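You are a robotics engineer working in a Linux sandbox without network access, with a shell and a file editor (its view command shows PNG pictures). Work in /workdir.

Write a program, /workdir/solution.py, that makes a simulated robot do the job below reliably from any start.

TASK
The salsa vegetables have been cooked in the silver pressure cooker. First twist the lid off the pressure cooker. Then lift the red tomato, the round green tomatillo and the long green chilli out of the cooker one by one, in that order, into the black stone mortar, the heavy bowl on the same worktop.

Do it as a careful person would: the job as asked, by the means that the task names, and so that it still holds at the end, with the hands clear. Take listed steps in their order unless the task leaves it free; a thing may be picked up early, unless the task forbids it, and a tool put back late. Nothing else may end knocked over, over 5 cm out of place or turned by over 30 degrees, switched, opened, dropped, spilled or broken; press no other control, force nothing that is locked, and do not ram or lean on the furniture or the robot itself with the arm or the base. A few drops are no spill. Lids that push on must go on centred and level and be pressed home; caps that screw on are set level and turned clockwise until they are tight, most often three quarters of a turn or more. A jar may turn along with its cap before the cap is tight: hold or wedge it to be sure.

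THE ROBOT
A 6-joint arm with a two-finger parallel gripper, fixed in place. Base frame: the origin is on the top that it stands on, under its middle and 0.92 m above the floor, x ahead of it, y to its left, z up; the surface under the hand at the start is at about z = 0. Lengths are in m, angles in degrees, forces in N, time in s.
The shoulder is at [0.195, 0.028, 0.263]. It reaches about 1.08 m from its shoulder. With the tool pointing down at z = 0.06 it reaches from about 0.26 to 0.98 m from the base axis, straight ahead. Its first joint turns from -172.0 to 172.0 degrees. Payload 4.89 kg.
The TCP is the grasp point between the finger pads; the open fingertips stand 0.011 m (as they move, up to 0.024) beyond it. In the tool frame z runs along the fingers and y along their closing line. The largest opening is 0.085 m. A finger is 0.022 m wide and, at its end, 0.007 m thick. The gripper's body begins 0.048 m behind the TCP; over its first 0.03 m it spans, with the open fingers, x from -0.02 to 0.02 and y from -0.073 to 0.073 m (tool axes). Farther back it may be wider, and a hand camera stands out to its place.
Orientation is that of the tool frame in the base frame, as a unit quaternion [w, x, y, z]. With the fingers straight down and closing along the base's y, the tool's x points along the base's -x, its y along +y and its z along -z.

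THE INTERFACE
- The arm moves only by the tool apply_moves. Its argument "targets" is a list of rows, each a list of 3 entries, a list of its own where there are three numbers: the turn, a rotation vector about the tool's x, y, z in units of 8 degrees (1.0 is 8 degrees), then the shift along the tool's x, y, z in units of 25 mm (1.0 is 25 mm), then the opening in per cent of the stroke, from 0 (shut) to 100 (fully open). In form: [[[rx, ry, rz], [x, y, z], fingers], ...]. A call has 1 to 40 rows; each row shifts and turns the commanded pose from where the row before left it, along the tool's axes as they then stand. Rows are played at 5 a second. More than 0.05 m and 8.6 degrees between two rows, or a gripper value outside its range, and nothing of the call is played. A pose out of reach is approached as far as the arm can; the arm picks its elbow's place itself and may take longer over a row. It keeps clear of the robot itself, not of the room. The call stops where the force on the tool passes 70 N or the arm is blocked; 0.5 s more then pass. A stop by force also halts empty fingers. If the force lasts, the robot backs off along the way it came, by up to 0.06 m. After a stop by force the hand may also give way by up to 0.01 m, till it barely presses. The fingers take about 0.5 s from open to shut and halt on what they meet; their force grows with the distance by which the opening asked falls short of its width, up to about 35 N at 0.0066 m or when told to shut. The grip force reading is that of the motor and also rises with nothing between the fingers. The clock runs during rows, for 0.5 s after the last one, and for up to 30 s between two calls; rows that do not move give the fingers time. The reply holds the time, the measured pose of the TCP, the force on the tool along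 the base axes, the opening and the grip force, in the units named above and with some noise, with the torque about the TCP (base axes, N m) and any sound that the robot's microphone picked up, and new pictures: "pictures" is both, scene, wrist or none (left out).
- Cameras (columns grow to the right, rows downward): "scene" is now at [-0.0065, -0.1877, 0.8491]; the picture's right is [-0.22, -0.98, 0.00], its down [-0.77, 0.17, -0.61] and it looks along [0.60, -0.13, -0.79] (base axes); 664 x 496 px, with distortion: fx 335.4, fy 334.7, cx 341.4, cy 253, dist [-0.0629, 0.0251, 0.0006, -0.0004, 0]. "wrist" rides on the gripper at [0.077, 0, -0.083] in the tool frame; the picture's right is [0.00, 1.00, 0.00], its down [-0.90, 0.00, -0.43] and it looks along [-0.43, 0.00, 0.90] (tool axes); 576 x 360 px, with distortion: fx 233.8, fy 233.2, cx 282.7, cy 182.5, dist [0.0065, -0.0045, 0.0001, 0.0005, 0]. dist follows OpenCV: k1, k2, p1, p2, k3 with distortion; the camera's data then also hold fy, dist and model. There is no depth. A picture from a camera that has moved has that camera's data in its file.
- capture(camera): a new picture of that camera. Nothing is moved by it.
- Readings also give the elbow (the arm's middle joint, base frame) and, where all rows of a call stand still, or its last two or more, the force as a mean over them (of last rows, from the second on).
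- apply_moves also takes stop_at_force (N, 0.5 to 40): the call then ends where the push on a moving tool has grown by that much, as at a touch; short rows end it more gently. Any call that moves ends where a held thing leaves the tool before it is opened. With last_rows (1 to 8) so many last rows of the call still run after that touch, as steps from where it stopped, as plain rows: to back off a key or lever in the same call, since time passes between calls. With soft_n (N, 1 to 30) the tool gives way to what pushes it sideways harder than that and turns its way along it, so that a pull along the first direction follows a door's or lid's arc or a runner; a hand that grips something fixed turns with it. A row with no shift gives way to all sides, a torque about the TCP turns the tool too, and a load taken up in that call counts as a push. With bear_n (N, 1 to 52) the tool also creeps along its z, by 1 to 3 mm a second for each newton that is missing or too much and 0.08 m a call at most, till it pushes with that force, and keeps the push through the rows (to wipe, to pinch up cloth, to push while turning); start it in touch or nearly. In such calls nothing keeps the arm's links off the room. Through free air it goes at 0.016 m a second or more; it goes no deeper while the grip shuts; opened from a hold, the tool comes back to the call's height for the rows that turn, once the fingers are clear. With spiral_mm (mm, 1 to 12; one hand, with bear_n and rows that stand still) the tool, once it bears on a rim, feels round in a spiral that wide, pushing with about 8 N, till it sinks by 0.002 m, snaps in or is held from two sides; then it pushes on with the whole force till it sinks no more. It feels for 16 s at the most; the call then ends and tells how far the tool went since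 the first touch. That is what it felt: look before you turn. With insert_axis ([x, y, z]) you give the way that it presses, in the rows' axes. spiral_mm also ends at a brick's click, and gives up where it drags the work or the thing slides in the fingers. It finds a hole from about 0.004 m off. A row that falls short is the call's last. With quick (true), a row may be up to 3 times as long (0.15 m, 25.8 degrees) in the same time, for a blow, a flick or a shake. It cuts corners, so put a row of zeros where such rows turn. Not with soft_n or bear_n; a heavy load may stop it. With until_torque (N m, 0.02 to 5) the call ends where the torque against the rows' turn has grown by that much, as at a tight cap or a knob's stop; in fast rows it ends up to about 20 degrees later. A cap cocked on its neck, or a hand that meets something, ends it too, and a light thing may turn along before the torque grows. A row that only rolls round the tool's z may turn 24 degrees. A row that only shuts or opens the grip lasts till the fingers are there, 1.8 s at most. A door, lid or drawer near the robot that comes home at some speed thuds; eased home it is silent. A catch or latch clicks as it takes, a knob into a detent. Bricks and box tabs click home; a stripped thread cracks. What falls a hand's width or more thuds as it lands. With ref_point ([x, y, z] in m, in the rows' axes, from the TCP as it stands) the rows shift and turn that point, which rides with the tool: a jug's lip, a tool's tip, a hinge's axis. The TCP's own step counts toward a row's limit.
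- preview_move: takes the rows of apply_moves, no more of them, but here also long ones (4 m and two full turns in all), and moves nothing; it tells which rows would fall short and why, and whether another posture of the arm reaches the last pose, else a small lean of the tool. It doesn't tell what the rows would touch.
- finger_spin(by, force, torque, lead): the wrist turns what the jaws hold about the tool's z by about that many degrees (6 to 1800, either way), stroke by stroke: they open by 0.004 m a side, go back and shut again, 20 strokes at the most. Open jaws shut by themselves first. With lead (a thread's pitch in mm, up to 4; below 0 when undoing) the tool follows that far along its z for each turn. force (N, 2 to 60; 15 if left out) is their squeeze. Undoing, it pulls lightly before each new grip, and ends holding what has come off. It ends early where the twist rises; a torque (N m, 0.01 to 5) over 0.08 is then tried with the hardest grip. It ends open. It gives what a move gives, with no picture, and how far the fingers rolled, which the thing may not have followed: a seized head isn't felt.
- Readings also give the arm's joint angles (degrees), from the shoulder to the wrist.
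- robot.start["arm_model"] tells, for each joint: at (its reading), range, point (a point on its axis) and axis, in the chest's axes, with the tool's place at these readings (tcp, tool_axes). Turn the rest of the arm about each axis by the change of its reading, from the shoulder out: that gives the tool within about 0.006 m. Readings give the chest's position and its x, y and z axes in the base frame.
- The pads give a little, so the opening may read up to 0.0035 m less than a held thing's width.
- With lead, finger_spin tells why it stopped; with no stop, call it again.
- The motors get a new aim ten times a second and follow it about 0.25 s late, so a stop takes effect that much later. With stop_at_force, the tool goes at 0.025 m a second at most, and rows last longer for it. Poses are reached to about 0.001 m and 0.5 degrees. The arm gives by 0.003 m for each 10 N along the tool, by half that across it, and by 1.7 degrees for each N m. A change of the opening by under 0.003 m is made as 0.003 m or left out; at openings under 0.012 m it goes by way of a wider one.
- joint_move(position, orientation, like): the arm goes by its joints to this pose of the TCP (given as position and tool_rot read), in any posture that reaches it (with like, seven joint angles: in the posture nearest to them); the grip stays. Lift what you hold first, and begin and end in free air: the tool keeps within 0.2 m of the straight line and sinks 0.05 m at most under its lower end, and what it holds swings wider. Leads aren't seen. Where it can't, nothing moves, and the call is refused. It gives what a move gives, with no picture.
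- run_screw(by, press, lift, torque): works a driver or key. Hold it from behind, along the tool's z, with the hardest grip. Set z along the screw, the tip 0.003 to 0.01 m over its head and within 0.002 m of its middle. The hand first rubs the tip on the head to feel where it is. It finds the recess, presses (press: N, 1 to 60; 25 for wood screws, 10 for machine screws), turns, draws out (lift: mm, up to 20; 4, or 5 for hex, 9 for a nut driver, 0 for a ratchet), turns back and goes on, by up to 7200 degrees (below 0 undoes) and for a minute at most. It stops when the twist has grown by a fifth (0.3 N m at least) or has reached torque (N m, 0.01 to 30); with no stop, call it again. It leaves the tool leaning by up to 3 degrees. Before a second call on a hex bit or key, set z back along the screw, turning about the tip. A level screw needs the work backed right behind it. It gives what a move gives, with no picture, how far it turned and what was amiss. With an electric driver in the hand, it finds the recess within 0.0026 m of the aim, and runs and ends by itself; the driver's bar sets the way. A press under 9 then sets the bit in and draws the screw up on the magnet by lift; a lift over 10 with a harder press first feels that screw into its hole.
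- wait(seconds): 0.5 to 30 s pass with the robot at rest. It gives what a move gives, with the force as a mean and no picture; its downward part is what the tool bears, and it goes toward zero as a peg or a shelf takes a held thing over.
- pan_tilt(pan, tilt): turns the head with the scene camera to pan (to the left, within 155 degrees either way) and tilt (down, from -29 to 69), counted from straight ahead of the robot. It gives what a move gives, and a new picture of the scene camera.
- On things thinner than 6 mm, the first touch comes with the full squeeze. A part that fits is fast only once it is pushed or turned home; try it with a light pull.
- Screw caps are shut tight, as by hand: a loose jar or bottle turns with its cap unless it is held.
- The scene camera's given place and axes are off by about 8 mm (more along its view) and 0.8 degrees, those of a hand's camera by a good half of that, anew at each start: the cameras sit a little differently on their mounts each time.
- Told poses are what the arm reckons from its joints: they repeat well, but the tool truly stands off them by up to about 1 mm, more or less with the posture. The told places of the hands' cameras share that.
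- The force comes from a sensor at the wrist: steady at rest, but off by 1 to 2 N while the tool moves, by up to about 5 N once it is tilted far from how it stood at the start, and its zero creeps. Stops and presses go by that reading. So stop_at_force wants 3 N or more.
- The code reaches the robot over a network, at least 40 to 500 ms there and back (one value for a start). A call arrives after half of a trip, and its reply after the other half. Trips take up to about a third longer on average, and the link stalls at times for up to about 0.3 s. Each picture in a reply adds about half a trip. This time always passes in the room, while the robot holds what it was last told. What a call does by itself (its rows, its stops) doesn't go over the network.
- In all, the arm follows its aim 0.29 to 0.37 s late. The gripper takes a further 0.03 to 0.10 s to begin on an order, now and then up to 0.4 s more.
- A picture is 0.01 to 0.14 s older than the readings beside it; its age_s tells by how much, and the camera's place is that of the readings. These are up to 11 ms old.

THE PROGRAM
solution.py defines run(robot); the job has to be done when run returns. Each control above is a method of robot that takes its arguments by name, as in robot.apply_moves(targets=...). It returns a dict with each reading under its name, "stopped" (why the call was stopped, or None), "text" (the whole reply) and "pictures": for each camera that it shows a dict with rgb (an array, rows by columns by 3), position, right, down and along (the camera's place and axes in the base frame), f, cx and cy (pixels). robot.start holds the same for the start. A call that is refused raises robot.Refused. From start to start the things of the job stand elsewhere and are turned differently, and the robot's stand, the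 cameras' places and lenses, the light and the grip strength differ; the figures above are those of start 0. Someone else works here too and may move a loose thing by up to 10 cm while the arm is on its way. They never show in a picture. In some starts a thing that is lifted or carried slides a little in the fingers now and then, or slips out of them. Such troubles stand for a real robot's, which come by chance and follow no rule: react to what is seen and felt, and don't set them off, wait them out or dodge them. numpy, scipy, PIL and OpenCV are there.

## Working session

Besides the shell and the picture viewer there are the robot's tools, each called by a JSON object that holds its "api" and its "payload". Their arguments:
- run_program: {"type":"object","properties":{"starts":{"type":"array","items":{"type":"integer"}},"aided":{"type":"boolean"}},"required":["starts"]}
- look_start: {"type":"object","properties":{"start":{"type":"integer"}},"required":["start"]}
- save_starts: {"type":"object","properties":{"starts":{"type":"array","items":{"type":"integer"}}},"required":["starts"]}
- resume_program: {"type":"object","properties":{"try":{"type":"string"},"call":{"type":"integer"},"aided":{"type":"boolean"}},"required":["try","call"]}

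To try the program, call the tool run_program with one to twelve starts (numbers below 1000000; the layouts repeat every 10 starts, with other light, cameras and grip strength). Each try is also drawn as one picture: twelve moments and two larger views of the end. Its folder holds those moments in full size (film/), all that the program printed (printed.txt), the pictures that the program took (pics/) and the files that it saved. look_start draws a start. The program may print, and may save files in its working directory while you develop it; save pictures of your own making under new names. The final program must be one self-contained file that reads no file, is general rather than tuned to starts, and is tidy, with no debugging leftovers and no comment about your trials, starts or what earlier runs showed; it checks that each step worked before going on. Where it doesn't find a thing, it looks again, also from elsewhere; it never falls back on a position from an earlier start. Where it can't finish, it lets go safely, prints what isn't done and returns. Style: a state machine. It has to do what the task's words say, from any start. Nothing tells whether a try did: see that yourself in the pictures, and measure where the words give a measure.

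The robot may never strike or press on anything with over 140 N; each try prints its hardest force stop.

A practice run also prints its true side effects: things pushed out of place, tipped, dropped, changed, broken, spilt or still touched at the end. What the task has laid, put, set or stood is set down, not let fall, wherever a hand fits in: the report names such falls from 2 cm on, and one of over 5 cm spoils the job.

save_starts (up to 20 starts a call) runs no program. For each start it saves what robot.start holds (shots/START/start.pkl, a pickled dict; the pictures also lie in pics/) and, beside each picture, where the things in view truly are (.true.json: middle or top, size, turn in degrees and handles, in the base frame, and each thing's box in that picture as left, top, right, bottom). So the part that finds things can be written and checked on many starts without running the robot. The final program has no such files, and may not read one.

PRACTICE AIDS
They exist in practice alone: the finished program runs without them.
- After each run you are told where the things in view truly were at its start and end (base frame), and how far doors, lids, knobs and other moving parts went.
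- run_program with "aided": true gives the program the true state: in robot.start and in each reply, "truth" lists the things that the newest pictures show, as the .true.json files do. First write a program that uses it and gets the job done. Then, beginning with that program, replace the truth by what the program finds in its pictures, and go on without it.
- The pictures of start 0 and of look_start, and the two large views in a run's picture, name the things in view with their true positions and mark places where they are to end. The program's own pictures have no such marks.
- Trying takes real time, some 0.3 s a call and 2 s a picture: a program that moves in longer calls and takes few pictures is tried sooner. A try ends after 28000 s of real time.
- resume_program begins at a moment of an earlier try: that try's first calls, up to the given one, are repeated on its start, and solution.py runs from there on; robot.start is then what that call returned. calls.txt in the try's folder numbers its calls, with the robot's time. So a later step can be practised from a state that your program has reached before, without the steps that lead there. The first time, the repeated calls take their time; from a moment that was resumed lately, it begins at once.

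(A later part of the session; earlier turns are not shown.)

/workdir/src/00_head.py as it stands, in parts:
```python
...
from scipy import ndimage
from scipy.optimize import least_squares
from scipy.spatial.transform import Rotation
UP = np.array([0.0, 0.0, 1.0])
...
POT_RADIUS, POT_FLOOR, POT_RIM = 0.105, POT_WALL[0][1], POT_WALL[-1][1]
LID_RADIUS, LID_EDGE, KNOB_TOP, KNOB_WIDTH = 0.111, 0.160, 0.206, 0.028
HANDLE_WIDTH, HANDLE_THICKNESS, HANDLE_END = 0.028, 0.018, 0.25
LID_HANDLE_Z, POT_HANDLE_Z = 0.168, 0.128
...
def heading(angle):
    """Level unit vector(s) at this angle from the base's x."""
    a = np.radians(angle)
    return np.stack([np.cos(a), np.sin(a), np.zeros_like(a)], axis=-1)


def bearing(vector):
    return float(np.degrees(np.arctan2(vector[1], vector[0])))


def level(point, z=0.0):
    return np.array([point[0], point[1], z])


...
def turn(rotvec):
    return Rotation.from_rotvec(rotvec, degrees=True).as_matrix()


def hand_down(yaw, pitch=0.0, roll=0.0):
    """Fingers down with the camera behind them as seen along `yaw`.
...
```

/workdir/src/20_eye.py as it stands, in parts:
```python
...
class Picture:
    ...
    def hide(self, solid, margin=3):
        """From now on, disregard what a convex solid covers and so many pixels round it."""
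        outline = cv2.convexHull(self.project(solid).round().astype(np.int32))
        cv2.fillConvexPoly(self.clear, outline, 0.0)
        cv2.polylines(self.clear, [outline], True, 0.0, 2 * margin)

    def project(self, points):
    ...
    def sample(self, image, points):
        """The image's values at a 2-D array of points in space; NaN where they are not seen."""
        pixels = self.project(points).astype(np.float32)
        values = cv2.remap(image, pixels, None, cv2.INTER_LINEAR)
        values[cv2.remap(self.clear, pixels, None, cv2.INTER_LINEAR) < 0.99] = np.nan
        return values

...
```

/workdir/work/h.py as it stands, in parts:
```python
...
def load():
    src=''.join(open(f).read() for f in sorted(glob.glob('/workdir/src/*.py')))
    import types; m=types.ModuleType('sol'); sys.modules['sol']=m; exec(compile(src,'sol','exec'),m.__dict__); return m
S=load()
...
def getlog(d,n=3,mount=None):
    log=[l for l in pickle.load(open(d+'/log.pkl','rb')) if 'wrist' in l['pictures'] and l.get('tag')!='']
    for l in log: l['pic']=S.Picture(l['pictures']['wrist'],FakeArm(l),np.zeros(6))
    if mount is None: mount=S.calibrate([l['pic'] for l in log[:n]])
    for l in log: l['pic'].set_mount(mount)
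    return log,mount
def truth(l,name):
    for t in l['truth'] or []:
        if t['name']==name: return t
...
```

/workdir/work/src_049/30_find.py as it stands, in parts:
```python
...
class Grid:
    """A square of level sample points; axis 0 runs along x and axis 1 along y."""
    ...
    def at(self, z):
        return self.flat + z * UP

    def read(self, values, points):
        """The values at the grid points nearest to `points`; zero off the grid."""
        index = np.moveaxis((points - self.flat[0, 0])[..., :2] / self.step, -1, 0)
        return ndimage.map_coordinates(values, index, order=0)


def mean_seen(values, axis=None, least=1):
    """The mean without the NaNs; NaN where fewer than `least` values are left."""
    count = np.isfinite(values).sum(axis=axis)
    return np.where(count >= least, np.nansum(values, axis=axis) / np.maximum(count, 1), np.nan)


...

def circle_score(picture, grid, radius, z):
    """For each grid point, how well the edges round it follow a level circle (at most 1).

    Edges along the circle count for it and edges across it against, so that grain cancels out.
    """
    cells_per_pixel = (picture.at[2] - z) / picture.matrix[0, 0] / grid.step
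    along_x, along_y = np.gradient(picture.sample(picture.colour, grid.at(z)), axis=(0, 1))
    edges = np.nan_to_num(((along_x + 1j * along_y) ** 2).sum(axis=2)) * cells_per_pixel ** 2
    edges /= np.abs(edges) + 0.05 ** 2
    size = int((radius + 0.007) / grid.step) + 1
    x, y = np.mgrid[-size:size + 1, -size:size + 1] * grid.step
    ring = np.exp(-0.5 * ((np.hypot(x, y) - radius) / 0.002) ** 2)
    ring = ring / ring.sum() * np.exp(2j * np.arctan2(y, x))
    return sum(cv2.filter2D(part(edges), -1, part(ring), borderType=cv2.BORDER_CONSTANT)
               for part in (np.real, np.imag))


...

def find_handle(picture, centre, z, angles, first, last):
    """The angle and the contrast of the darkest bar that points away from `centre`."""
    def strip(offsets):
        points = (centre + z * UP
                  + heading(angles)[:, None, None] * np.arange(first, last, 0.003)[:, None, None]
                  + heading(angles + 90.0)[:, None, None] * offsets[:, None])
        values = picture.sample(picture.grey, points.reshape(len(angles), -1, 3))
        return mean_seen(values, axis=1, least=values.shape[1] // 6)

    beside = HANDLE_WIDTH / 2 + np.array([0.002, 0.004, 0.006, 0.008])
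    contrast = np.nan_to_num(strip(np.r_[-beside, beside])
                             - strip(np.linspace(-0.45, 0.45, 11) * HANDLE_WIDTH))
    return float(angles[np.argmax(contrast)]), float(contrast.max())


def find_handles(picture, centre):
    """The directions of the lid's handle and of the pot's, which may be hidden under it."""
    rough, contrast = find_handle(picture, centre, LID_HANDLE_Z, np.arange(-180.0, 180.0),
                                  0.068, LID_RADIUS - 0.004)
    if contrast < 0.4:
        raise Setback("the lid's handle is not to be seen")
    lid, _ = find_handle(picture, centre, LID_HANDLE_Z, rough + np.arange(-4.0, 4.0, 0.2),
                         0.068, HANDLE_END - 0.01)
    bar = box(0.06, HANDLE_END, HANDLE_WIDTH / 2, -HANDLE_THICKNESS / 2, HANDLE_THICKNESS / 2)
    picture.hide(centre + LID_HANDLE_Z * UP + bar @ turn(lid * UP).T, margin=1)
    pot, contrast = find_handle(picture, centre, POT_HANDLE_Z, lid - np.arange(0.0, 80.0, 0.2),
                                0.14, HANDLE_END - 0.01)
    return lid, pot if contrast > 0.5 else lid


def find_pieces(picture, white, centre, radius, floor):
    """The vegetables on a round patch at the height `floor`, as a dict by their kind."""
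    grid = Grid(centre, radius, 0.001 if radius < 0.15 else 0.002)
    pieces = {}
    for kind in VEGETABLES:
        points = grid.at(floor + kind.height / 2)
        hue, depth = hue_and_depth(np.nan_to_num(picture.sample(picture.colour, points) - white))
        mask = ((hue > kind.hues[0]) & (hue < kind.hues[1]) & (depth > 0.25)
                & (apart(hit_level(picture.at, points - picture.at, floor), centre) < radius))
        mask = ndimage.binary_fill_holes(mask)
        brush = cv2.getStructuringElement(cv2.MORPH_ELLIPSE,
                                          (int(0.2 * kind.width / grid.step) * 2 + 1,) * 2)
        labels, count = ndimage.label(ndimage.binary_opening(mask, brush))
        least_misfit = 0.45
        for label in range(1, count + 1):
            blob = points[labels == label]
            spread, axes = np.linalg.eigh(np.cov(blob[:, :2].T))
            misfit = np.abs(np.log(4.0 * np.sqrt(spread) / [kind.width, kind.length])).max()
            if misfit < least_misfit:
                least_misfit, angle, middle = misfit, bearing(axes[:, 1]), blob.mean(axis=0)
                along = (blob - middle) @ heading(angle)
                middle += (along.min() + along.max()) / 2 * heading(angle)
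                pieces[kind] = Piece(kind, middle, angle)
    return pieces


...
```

View /workdir/work/g1.png

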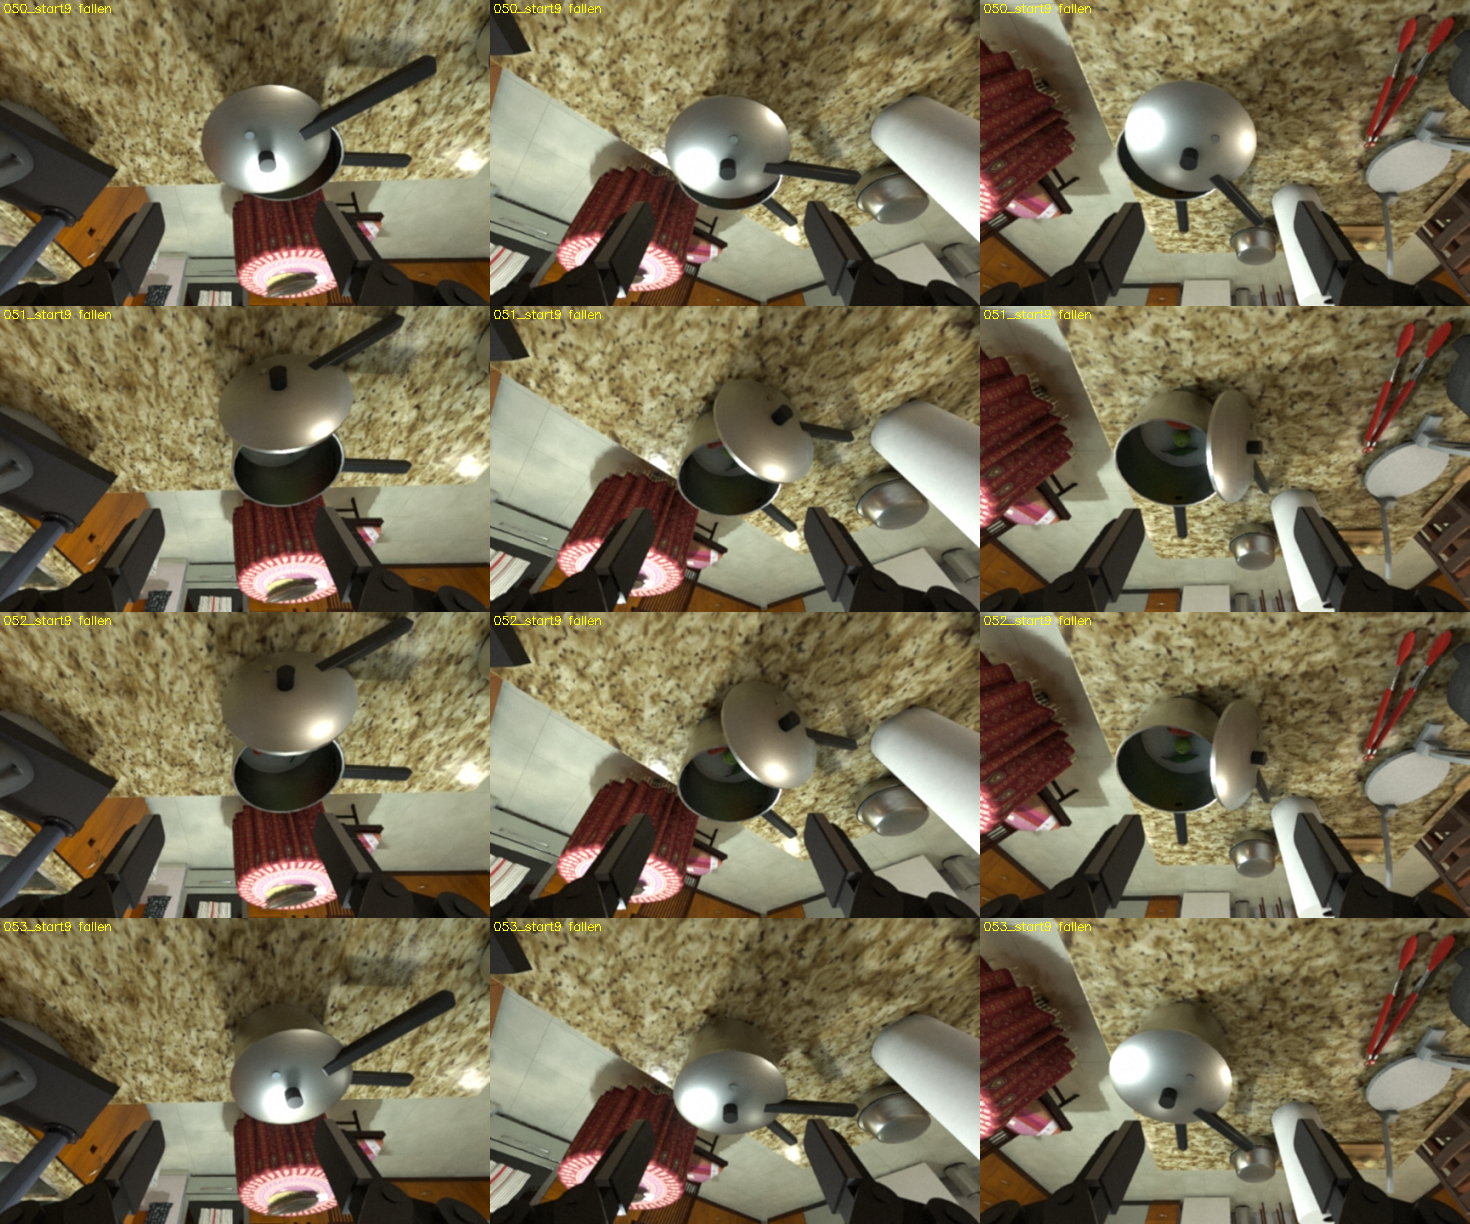

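```bash
cd /workdir; python - <<'E'
def sub(f,a,b):
    s=open(f).read(); assert s.count(a)==1,(f,a,s.count(a)); open(f,'w').write(s.replace(a,b))
sub('src/00_head.py','from scipy.optimize import least_squares','from scipy.optimize import least_squares, minimize')
sub('src/30_find.py','''def circle_score(picture, grid, radius, z):''','''def edge_field(colour, stretch=1.0):
    """Edges as complex numbers: at most 1 in size, at twice the angle of the colour's slope."""
    along_rows, along_columns = np.gradient(colour, axis=(0, 1))
    edges = np.nan_to_num(((along_rows + 1j * along_columns) ** 2).sum(axis=2)) * stretch ** 2
    return edges / (np.abs(edges) + 0.05 ** 2)


def circle_score(picture, grid, radius, z):''')
sub('src/30_find.py','''    along_x, along_y = np.gradient(picture.sample(picture.colour, grid.at(z)), axis=(0, 1))
    edges = np.nan_to_num(((along_x + 1j * along_y) ** 2).sum(axis=2)) * cells_per_pixel ** 2
    edges /= np.abs(edges) + 0.05 ** 2
''','''    edges = edge_field(picture.sample(picture.colour, grid.at(z)), cells_per_pixel)
''')
sub('src/30_find.py','''def find_handle(picture, centre, z, angles, first, last):
    """The angle and the contrast of the darkest bar that points away from `centre`."""
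    def strip(offsets):
        points = (centre + z * UP
                  + heading(angles)[:, None, None] * np.arange(first, last, 0.003)[:, None, None]
                  + heading(angles + 90.0)[:, None, None] * offsets[:, None])
        values = picture.sample(picture.grey, points.reshape(len(angles), -1, 3))
''','''def find_handle(picture, centre, angles, first, last, lean=np.zeros(3)):
    """The angle and the contrast of the darkest bar that points away from `centre`."""
    def strip(offsets):
        points = (heading(angles)[:, None, None] * np.arange(first, last, 0.003)[:, None, None]
                  + heading(angles + 90.0)[:, None, None] * offsets[:, None]) @ turn(lean).T
        values = picture.sample(picture.grey, centre + points.reshape(len(angles), -1, 3))
''')
sub('src/30_find.py','''    rough, contrast = find_handle(picture, centre, LID_HANDLE_Z, np.arange(-180.0, 180.0),
                                  0.068, LID_RADIUS - 0.004)
''','''    upper, lower = level(centre, LID_HANDLE_Z), level(centre, POT_HANDLE_Z)
    rough, contrast = find_handle(picture, upper, np.arange(-180.0, 180.0), 0.068, 0.107)
''')
sub('src/30_find.py','''    lid, _ = find_handle(picture, centre, LID_HANDLE_Z, rough + np.arange(-4.0, 4.0, 0.2),
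                         0.068, HANDLE_END - 0.01)
''','''    lid, _ = find_handle(picture, upper, rough + np.arange(-4.0, 4.0, 0.2), 0.068, 0.24)
''')
sub('src/30_find.py','picture.hide(centre + LID_HANDLE_Z * UP + bar','picture.hide(upper + bar')
sub('src/30_find.py','''    pot, contrast = find_handle(picture, centre, POT_HANDLE_Z, lid - np.arange(0.0, 80.0, 0.2),
                                0.14, HANDLE_END - 0.01)
    return lid, pot if contrast > 0.5 else lid
''','''    pot, contrast = find_handle(picture, lower, lid - np.arange(0.0, 80.0, 0.2), 0.14, 0.24)
    return lid, pot if contrast > 0.5 else lid


def find_fallen_lid(pictures, near):
    """The top of the knob and the hand's orientation over it, however the lid lies face up.

    Dark spots on which the pictures agree are tried as the knob, with the rim at every lean.
    """
    def spots(picture):
        grey = picture.grey
        return ndimage.gaussian_filter(grey, 14.0) - ndimage.gaussian_filter(grey, 4.0)

    def rim_edges(picture):
        edges = ndimage.gaussian_filter(edge_field(picture.colour), 1.2)
        return np.dstack([edges.real, edges.imag]).astype(np.float32)

    def score(middle, leans):
        ring = LID_RADIUS * heading(np.arange(0.0, 360.0, 6.0)) - (KNOB_MIDDLE - LID_EDGE) * UP
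        rims = middle + ring @ turn(leans).transpose(0, 2, 1)
        total = 0.0
        for picture, dark, edges in fields:
            steps = np.gradient(picture.project(rims), axis=1) @ [1j, 1.0]
            along = (picture.sample(edges, rims) @ [1.0, 1j]) * np.exp(-2j * np.angle(steps))
            total += (-np.nan_to_num(along.real).mean(axis=1)
                      + 0.3 * np.nan_to_num(picture.sample(dark, middle[None, None])[0, 0]))
        return total / len(fields)

    fields = [(picture, spots(picture), rim_edges(picture)) for picture in pictures]
    grid = Grid(near, 0.28, 0.004)
    space = np.array([grid.at(z) for z in np.arange(0.035, 0.21, 0.004)])
    darkness = np.array([np.min([np.nan_to_num(picture.sample(dark, layer))
                                 for picture, dark, _ in fields], axis=0) for layer in space])
    peaks = darkness == ndimage.maximum_filter(darkness, 9)
    leans = Grid(np.zeros(2), 80.0, 4.0).flat.reshape(-1, 3)
    leans = leans[np.linalg.norm(leans, axis=1) < 82.0]
    fits = []
    for middle in space[peaks][np.argsort(-darkness[peaks])[:12]]:
        guess = np.r_[1000.0 * middle, leans[np.argmax(score(middle, leans)), :2]]
        fits.append(minimize(lambda x: -score(x[:3] / 1000.0, level(x[3:])[None])[0], guess,
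                             method="Nelder-Mead",
                             options={"initial_simplex": guess + 3.0 * np.eye(6, 5, -1),
                                      "xatol": 0.3, "fatol": 0.002}))
    fit = min(fits, key=lambda fit: fit.fun)
    if DEBUG: print([(np.round(f.x).tolist(), round(f.fun, 2)) for f in sorted(fits, key=lambda fit: fit.fun)[:3]], np.argmin([f.fun for f in fits]))
    if -fit.fun < 0.4:
        return None
    middle, lean = fit.x[:3] / 1000.0, level(fit.x[3:])
    axis = turn(lean) @ UP
    bars = [find_handle(picture, middle - (KNOB_MIDDLE - LID_HANDLE_Z) * axis,
                        np.arange(-180.0, 180.0), 0.068, 0.2, lean) for picture in pictures]
    if DEBUG: print(np.round(bars, 2).tolist())
    handle, _ = max(bars, key=lambda bar: bar[1])
    return middle + (KNOB_TOP - KNOB_MIDDLE) * axis, turn(lean) @ hand_down(handle)
''')
sub('src/00_head.py','''LID_RADIUS, LID_EDGE, KNOB_TOP, KNOB_WIDTH = 0.111, 0.160, 0.206, 0.028
''','''LID_RADIUS, LID_EDGE = 0.111, 0.160
KNOB_MIDDLE, KNOB_TOP, KNOB_WIDTH = 0.195, 0.206, 0.028
''')
E
cat > work/t22.py <<'E'
from h import *
S.DEBUG=True
ims=[]
for d in sys.argv[1:]:
    log,m=getlog(d,mount=pickle.load(open(d+'/mount.pkl','rb')))
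    log=[l for l in log if l['tag'] in('fallen','recover_lid')][-3:]; t=time.time()
    out=S.find_fallen_lid([l['pic'] for l in log],np.array([0.484,-0.33,0]))
    tr=[truth(l,'pressure cooker lid') for l in log]; tr=[x for x in tr if x]
    if out is not None:
        k,rot=out
        c=k+rot@np.array([-0.0695,0,0.0275])
        print(d,'%.1fs'%(time.time()-t),'centre',c.round(3),'tilt %.0f'%np.degrees(np.arccos(-rot[2,2])),'yaw %.0f'%S.bearing(-rot[:,1]*-1),'| true',tr and (tr[0]['centre'],tr[0]['tilt'],tr[0]['yaw']))
    else: print(d,None)
    for l in log:
        im=l['pic'].rgb.copy()
        if out is not None:
            pts=np.vstack([0.111*S.heading(np.arange(0,360,6.))+0.046*S.UP,np.linspace([-0.06,0,0.038],[-0.25,0,0.038],15),0.014*S.heading(np.arange(0,360,45.))])
            for p in l['pic'].project(k+pts@rot.T): cv2.circle(im,tuple(int(round(v)) for v in p),1,(0,255,255),-1)
        ims.append(cv2.resize(im,None,fx=0.7,fy=0.7,interpolation=cv2.INTER_AREA))
cv2.imwrite('/workdir/work/g1.png',np.vstack([np.hstack(ims[i:i+3]) for i in range(0,len(ims),3)])[:,:,::-1])
E
python work/t22.py runs/05[0-3]_start9
```

```text
[([480.0, -377.0, 191.0, -1.0, -0.0], np.float64(-0.88)), ([515.0, -516.0, 144.0, 33.0, 7.0], np.float64(-0.6)), ([521.0, -537.0, 124.0, 32.0, 8.0], np.float64(-0.6))] 3
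[[-11.0, 0.82], [-11.0, 0.74], [-11.0, 0.74]]
runs/050_start9 1.0s centre [ 0.548 -0.39   0.175] tilt 1 yaw 79 | true ([0.547, -0.389, 0.178], 0, 79.0)
[([573.0, -307.0, 118.0, -57.0, 32.0], np.float64(-0.68)), ([615.0, -571.0, 140.0, 38.0, 11.0], np.float64(-0.54)), ([546.0, -512.0, 135.0, 12.0, 16.0], np.float64(-0.54))] 0
[[-5.0, 0.48], [-6.0, 0.58], [24.0, 0.6]]
runs/051_start9 1.1s centre [ 0.614 -0.321  0.061] tilt 65 yaw 134 | true ([0.628, -0.34, 0.087], 67, 108.0)
[([585.0, -307.0, 116.0, -52.0, 32.0], np.float64(-0.67)), ([540.0, -491.0, 152.0, 12.0, 17.0], np.float64(-0.54)), ([622.0, -581.0, 140.0, 39.0, 6.0], np.float64(-0.52))] 0
[[-9.0, 0.6], [-9.0, 0.61], [19.0, 0.49]]
runs/052_start9 1.0s centre [ 0.639 -0.342  0.084] tilt 61 yaw 99 | true ([0.64, -0.341, 0.086], 63, 100.0)
[([484.0, -437.0, 192.0, -0.0, 1.0], np.float64(-0.84)), ([623.0, -582.0, 133.0, 35.0, 18.0], np.float64(-0.54)), ([731.0, -478.0, 156.0, 43.0, 8.0], np.float64(-0.53))] 0
[[-6.0, 0.72], [-6.0, 0.72], [-7.0, 0.67]]
runs/053_start9 1.0s centre [ 0.553 -0.444  0.174] tilt 1 yaw 84 | true ([0.552, -0.442, 0.179], 0, 85.0)
```

```bash
cd /workdir; python - <<'E'
def sub(f,a,b):
    s=open(f).read(); assert s.count(a)==1,(f,a,s.count(a)); open(f,'w').write(s.replace(a,b))
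def cut(f,a,b,new):
    s=open(f).read(); i=s.index(a); j=s.index(b,i); open(f,'w').write(s[:i]+new+s[j:])
F='src/30_find.py'
sub('src/00_head.py','KNOB_WIDTH = 0.195,','KNOB_WIDTH = 0.192,')
cut(F,'def find_handle(','def find_handles','''def find_handle(pictures, centre, angles, first, last, lean=np.zeros(3)):
    """The angle and the contrast of the darkest bar that points away from `centre`."""
    def strip(picture, offsets):
        points = (heading(angles)[:, None, None] * np.arange(first, last, 0.003)[:, None, None]
                  + heading(angles + 90.0)[:, None, None] * offsets[:, None]) @ turn(lean).T
        values = picture.sample(picture.grey, centre + points.reshape(len(angles), -1, 3))
        return mean_seen(values, axis=1, least=values.shape[1] // 6)

    beside = HANDLE_WIDTH / 2 + np.array([0.002, 0.004, 0.006, 0.008])
    upon = np.linspace(-0.45, 0.45, 11) * HANDLE_WIDTH
    contrast = np.mean([np.nan_to_num(strip(picture, np.r_[-beside, beside]) - strip(picture, upon))
                        for picture in pictures], axis=0)
    return float(angles[np.argmax(contrast)]), float(contrast.max())


''')
s=open(F).read(); s=s.replace('find_handle(picture, upper','find_handle([picture], upper').replace('find_handle(picture, lower','find_handle([picture], lower'); open(F,'w').write(s)
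cut(F,'def find_fallen_lid','def find_pieces','''def find_fallen_lid(pictures, near):
    """The top of the knob and the hand's orientation over it, however the lid lies face up.

    Dark spots on which all pictures agree are tried as the knob, with the rim at every lean.
    """
    def knob_and_rim(picture):
        grey, edges = picture.grey, ndimage.gaussian_filter(edge_field(picture.colour), 1.2)
        return (ndimage.gaussian_filter(grey, 14.0) - ndimage.gaussian_filter(grey, 4.0),
                np.dstack([edges.real, edges.imag]).astype(np.float32))

    def darkness(points):
        return np.min([np.nan_to_num(picture.sample(spots, points))
                       for picture, (spots, _) in zip(pictures, fields)], axis=0)

    def misfit(knob, leans):
        ring = LID_RADIUS * heading(np.arange(0.0, 360.0, 6.0)) + (LID_EDGE - KNOB_MIDDLE) * UP
        rims, across = knob + ring @ turn(leans).transpose(0, 2, 1), []
        for picture, (_, edges) in zip(pictures, fields):
            course = np.angle(np.gradient(picture.project(rims), axis=1) @ [1j, 1.0])
            across.append((picture.sample(edges, rims) @ [1.0, 1j] * np.exp(-2j * course)).real)
        return np.nan_to_num(across).mean(axis=(0, 2)) - 0.3 * darkness(knob[None, None])[0, 0]

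    fields, grid = [knob_and_rim(picture) for picture in pictures], Grid(near, 0.28, 0.004)
    space = np.array([grid.at(z) for z in np.arange(0.035, 0.21, 0.004)])
    dark = np.array([darkness(layer) for layer in space])
    peaks = dark == ndimage.maximum_filter(dark, 9)
    leans = Grid(np.zeros(2), 80.0, 4.0).flat.reshape(-1, 3)
    leans = leans[np.linalg.norm(leans, axis=1) < 82.0]
    best, pose = 0.9, None
    for knob in space[peaks][np.argsort(-dark[peaks])[:25]]:
        guess = np.r_[1000.0 * knob, leans[np.argmin(misfit(knob, leans)), :2]]
        fit = minimize(lambda x: misfit(x[:3] / 1000.0, level(x[3:])[None])[0], guess,
                       method="Nelder-Mead",
                       options={"initial_simplex": guess + 3.0 * np.eye(6, 5, -1), "xatol": 0.3})
        knob, lean = fit.x[:3] / 1000.0, level(fit.x[3:])
        axis = turn(lean) @ UP
        handle, contrast = find_handle(pictures, knob + (LID_HANDLE_Z - KNOB_MIDDLE) * axis,
                                       np.arange(-180.0, 180.0, 2.0), 0.068, 0.18, lean)
        if DEBUG: DEBUG.append((round(contrast-fit.fun,2), round(contrast,2), round(-float(fit.fun),2), len(DEBUG)-1, np.round(fit.x).tolist()))
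        if contrast - fit.fun > best:
            best = contrast - fit.fun
            pose = knob + (KNOB_TOP - KNOB_MIDDLE) * axis, turn(lean) @ hand_down(handle)
    return pose


''')
s=open('work/t22.py').read()
s=s.replace("; t=time.time()","; t=time.time(); S.DEBUG=[(0,)]").replace("    tr=[truth","    print('    ',str(sorted(S.DEBUG)[::-1][:3]).replace('np.float64',''))\n    tr=[truth")
open('work/t22.py','w').write(s)
E
python work/t22.py runs/05[0-3]_start9
```

```text
     [((1.63), 0.75, 0.89, 3, [481.0, -377.0, 186.0, -2.0, 1.0]), ((0.95), 0.5, 0.45, 8, [572.0, -603.0, 66.0, 41.0, 14.0]), ((0.85), 0.36, 0.49, 7, [726.0, -440.0, 156.0, 57.0, -3.0])]
runs/050_start9 3.1s centre [ 0.549 -0.391  0.173] tilt 2 yaw 78 | true ([0.547, -0.389, 0.178], 0, 79.0)
     [((1.01), 0.39, 0.62, 0, [575.0, -308.0, 117.0, -58.0, 35.0]), ((0.87), 0.47, 0.4, 4, [549.0, -430.0, 167.0, 2.0, 26.0]), ((0.86), 0.63, 0.24, 18, [350.0, -585.0, 200.0, -16.0, 61.0])]
runs/051_start9 2.8s centre [ 0.628 -0.34   0.083] tilt 68 yaw 112 | true ([0.628, -0.34, 0.087], 67, 108.0)
     [((1.2), 0.59, 0.61, 16, [496.0, -441.0, 172.0, 2.0, 6.0]), ((1.11), 0.46, 0.65, 0, [584.0, -309.0, 116.0, -52.0, 33.0]), ((0.89), 0.36, 0.53, 1, [540.0, -490.0, 150.0, 13.0, 17.0])]
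runs/052_start9 2.8s centre [ 0.54  -0.494  0.151] tilt 6 yaw 40 | true ([0.64, -0.341, 0.086], 63, 100.0)
     [((1.47), 0.64, 0.83, 0, [485.0, -437.0, 188.0, -0.0, 1.0]), ((0.81), 0.6, 0.21, 13, [342.0, -613.0, 187.0, -19.0, 64.0]), ((0.77), 0.38, 0.39, 2, [591.0, -437.0, 175.0, 44.0, -47.0])]
runs/053_start9 2.9s centre [ 0.553 -0.444  0.173] tilt 1 yaw 84 | true ([0.552, -0.442, 0.179], 0, 85.0)
```

```bash
cd /workdir; python - <<'E'
def cut(f,a,b,new):
    s=open(f).read(); i=s.index(a); j=s.index(b,i); open(f,'w').write(s[:i]+new+s[j:])
F='src/30_find.py'
cut(F,'def find_fallen_lid','def find_pieces','''def dark_spots(pictures, near, count):
    """The places in space round `near` at which all pictures best show a dark, knob-sized spot."""
    grid = Grid(near, 0.28, 0.004)
    space = np.array([grid.at(z) for z in np.arange(0.035, 0.21, 0.004)])
    darkness = np.inf
    for picture in pictures:
        spots = (ndimage.gaussian_filter(picture.grey, 14.0)
                 - ndimage.gaussian_filter(picture.grey, 4.0))
        darkness = np.minimum(darkness, np.nan_to_num([picture.sample(spots, s) for s in space]))
    peaks = darkness == ndimage.maximum_filter(darkness, 9)
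    return space[peaks][np.argsort(-darkness[peaks])[:count]]


def find_fallen_lid(pictures, near):
    """The top of the knob and the hand's orientation over it, however the lid lies face up.

    Each dark spot is tried as the knob, with the rim at every lean. The lid is where the rim
    follows edges, the knob stands on a bright dome and a dark handle points away from it.
    """
    def rings(knob, leans, radius, z):
        ring = radius * heading(np.arange(0.0, 360.0, 6.0)) + (z - KNOB_MIDDLE) * UP
        return knob + ring @ turn(leans).transpose(0, 2, 1)

    def rim_score(knob, leans):
        rims, along = rings(knob, leans, LID_RADIUS, LID_EDGE - 0.005), []
        for picture, edges in zip(pictures, fields):
            course = np.angle(np.gradient(picture.project(rims), axis=1) @ [1j, 1.0])
            along.append(-(picture.sample(edges, rims) @ [1.0, 1j] * np.exp(-2j * course)).real)
        return np.nan_to_num(along).mean(axis=(0, 2))

    def brightness(points):
        return mean_seen(np.array([picture.sample(picture.grey, points) for picture in pictures]))

    fields = [ndimage.gaussian_filter(edge_field(picture.colour), 1.2) for picture in pictures]
    fields = [np.dstack([edges.real, edges.imag]).astype(np.float32) for edges in fields]
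    leans = Grid(np.zeros(2), 80.0, 3.0).flat.reshape(-1, 3)
    leans = leans[np.linalg.norm(leans, axis=1) < 82.0]
    best, pose = 1.3, None
    for knob in dark_spots(pictures, near, 20):
        rim = rim_score(knob, leans)
        lean = leans[np.argmax(rim)]
        axis = turn(lean) @ UP
        dome = (brightness(rings(knob, lean[None], 0.055, LID_EDGE + 0.015))
                - brightness(rings(knob, lean[None], 0.008, KNOB_MIDDLE)))
        handle, bar = find_handle(pictures, knob + (LID_HANDLE_Z - KNOB_MIDDLE) * axis,
                                  np.arange(-180.0, 180.0, 2.0), 0.068, 0.18, lean)
        score = rim.max() + bar + min(dome, 0.8)
        if DEBUG: DEBUG.append(tuple(np.round([score,rim.max(),bar,dome,len(DEBUG)-1,*knob*1000,*lean[:2]],2).tolist()))
        if score > best:
            best = score
            pose = knob + (KNOB_TOP - KNOB_MIDDLE) * axis, turn(lean) @ hand_down(handle)
    return pose


''')
E
sed -i 's/from scipy.optimize import least_squares, minimize/from scipy.optimize import least_squares/' src/00_head.py
python work/t22.py runs/05[0-3]_start9
```

```text
     [(2.03, 0.46, 0.77, 1.33, 3.0, 480.0, -374.0, 183.0, -6.0, 0.0), (1.43, 0.32, 0.31, 0.85, 5.0, 628.0, -602.0, 119.0, 39.0, 9.0), (1.27, 0.31, 0.2, 0.76, 0.0, 512.0, -514.0, 147.0, 33.0, 6.0)]
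runs/050_start9 1.7s centre [ 0.548 -0.39   0.171] tilt 6 yaw 78 | true ([0.547, -0.389, 0.178], 0, 79.0)
     [(1.42, 0.3, 0.32, 0.84, 2.0, 632.0, -610.0, 115.0, 39.0, 6.0), (1.39, 0.29, 0.3, 0.88, 1.0, 552.0, -510.0, 131.0, 9.0, 18.0), (1.34, 0.32, 0.24, 0.77, 3.0, 620.0, -574.0, 143.0, 39.0, 9.0)]
runs/051_start9 1.6s centre [ 0.596 -0.557  0.145] tilt 39 yaw -153 | true ([0.628, -0.34, 0.087], 67, 108.0)
     [(1.42, 0.3, 0.32, 0.86, 2.0, 632.0, -606.0, 119.0, 39.0, 6.0), (1.39, 0.32, 0.38, 0.69, 1.0, 540.0, -490.0, 151.0, 12.0, 18.0), (1.37, 0.29, 0.6, 0.49, 13.0, 496.0, -474.0, 107.0, -18.0, 0.0)]
runs/052_start9 1.6s centre [ 0.596 -0.553  0.149] tilt 39 yaw -153 | true ([0.64, -0.341, 0.086], 63, 100.0)
     [(1.74, 0.34, 0.6, 1.45, 0.0, 484.0, -442.0, 175.0, -6.0, 3.0), (1.34, 0.32, 0.22, 0.9, 4.0, 624.0, -586.0, 135.0, 36.0, 15.0), (1.27, 0.13, 0.58, 0.56, 13.0, 340.0, -610.0, 187.0, -24.0, 63.0)]
runs/053_start9 1.6s centre [ 0.552 -0.456  0.159] tilt 7 yaw 80 | true ([0.552, -0.442, 0.179], 0, 85.0)
```

```bash
cd /workdir; python - <<'E'
def cut(f,a,b,new):
    s=open(f).read(); i=s.index(a); j=s.index(b,i); open(f,'w').write(s[:i]+new+s[j:])
F='src/30_find.py'
cut(F,'    def brightness(points):','def find_pieces','''    def dome_contrast(picture, knob, lean):
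        dome, top = (np.nan_to_num(picture.sample(picture.grey, rings(knob, lean[None], *ring)))
                     for ring in ((0.045, LID_EDGE + 0.015), (0.008, KNOB_MIDDLE)))
        return np.clip(np.percentile(dome, 20) - np.median(top), -0.5, 0.8)

    fields = [ndimage.gaussian_filter(edge_field(picture.colour), 1.2) for picture in pictures]
    fields = [np.dstack([edges.real, edges.imag]).astype(np.float32) for edges in fields]
    leans = Grid(np.zeros(2), 80.0, 4.0).flat.reshape(-1, 3)
    leans = leans[np.linalg.norm(leans, axis=1) < 82.0]
    best, pose = 1.2, None
    for spot in dark_spots(pictures, near, 20):
        guess = np.r_[1000.0 * spot, leans[np.argmax(rim_score(spot, leans)), :2]]
        fit = minimize(lambda x: -rim_score(x[:3] / 1000.0, level(x[3:])[None])[0], guess,
                       method="Nelder-Mead",
                       options={"initial_simplex": guess + 3.0 * np.eye(6, 5, -1), "xatol": 0.3})
        knob, lean = fit.x[:3] / 1000.0, level(fit.x[3:])
        axis = turn(lean) @ UP
        handle, bar = find_handle(pictures, knob + (LID_HANDLE_Z - KNOB_MIDDLE) * axis,
                                  np.arange(-180.0, 180.0, 2.0), 0.068, 0.18, lean)
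        dome = np.mean([dome_contrast(picture, knob, lean) for picture in pictures])
        score = bar + dome - fit.fun
        if DEBUG: DEBUG.append(tuple(np.round([score,-fit.fun,bar,dome,len(DEBUG)-1,*np.round(fit.x)],2).tolist()))
        if score > best:
            best = score
            pose = knob + (KNOB_TOP - KNOB_MIDDLE) * axis, turn(lean) @ hand_down(handle)
    return pose


''')
E
sed -i 's/from scipy.optimize import least_squares$/from scipy.optimize import least_squares, minimize/' src/00_head.py
python work/t22.py runs/05[0-3]_start9
```

```text
     [(1.99, 0.69, 0.8, 0.5, 3.0, 480.0, -377.0, 194.0, -1.0, 0.0), (0.93, 0.27, 0.17, 0.49, 9.0, 393.0, -410.0, 207.0, 23.0, -21.0), (0.69, 0.25, 0.24, 0.2, 4.0, 610.0, -430.0, 117.0, 56.0, -44.0)]
runs/050_start9 2.2s centre [ 0.549 -0.389  0.181] tilt 1 yaw 80 | true ([0.547, -0.389, 0.178], 0, 79.0)
     [(1.67, 0.42, 0.46, 0.8, 0.0, 578.0, -304.0, 119.0, -58.0, 35.0), (1.08, 0.15, 0.39, 0.54, 8.0, 649.0, -351.0, 103.0, 44.0, 43.0), (0.97, 0.38, 0.63, -0.04, 4.0, 521.0, -418.0, 184.0, -2.0, 17.0)]
runs/051_start9 2.1s centre [ 0.631 -0.338  0.087] tilt 68 yaw 110 | true ([0.628, -0.34, 0.087], 67, 108.0)
     [(1.76, 0.43, 0.53, 0.8, 0.0, 586.0, -306.0, 118.0, -52.0, 32.0), (1.06, 0.59, 0.62, -0.15, 16.0, 496.0, -443.0, 177.0, 3.0, 4.0), (1.05, 0.59, 0.61, -0.15, 17.0, 496.0, -443.0, 177.0, 3.0, 4.0)]
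runs/052_start9 2.2s centre [ 0.641 -0.339  0.088] tilt 61 yaw 98 | true ([0.64, -0.341, 0.086], 63, 100.0)
     [(1.94, 0.61, 0.72, 0.61, 0.0, 484.0, -437.0, 195.0, 1.0, 1.0), (0.95, 0.3, 0.15, 0.49, 5.0, 598.0, -545.0, 143.0, 39.0, 14.0), (0.86, 0.18, 0.19, 0.49, 6.0, 448.0, -313.0, 39.0, 51.0, 53.0)]
runs/053_start9 2.0s centre [ 0.553 -0.442  0.181] tilt 1 yaw 86 | true ([0.552, -0.442, 0.179], 0, 85.0)
```

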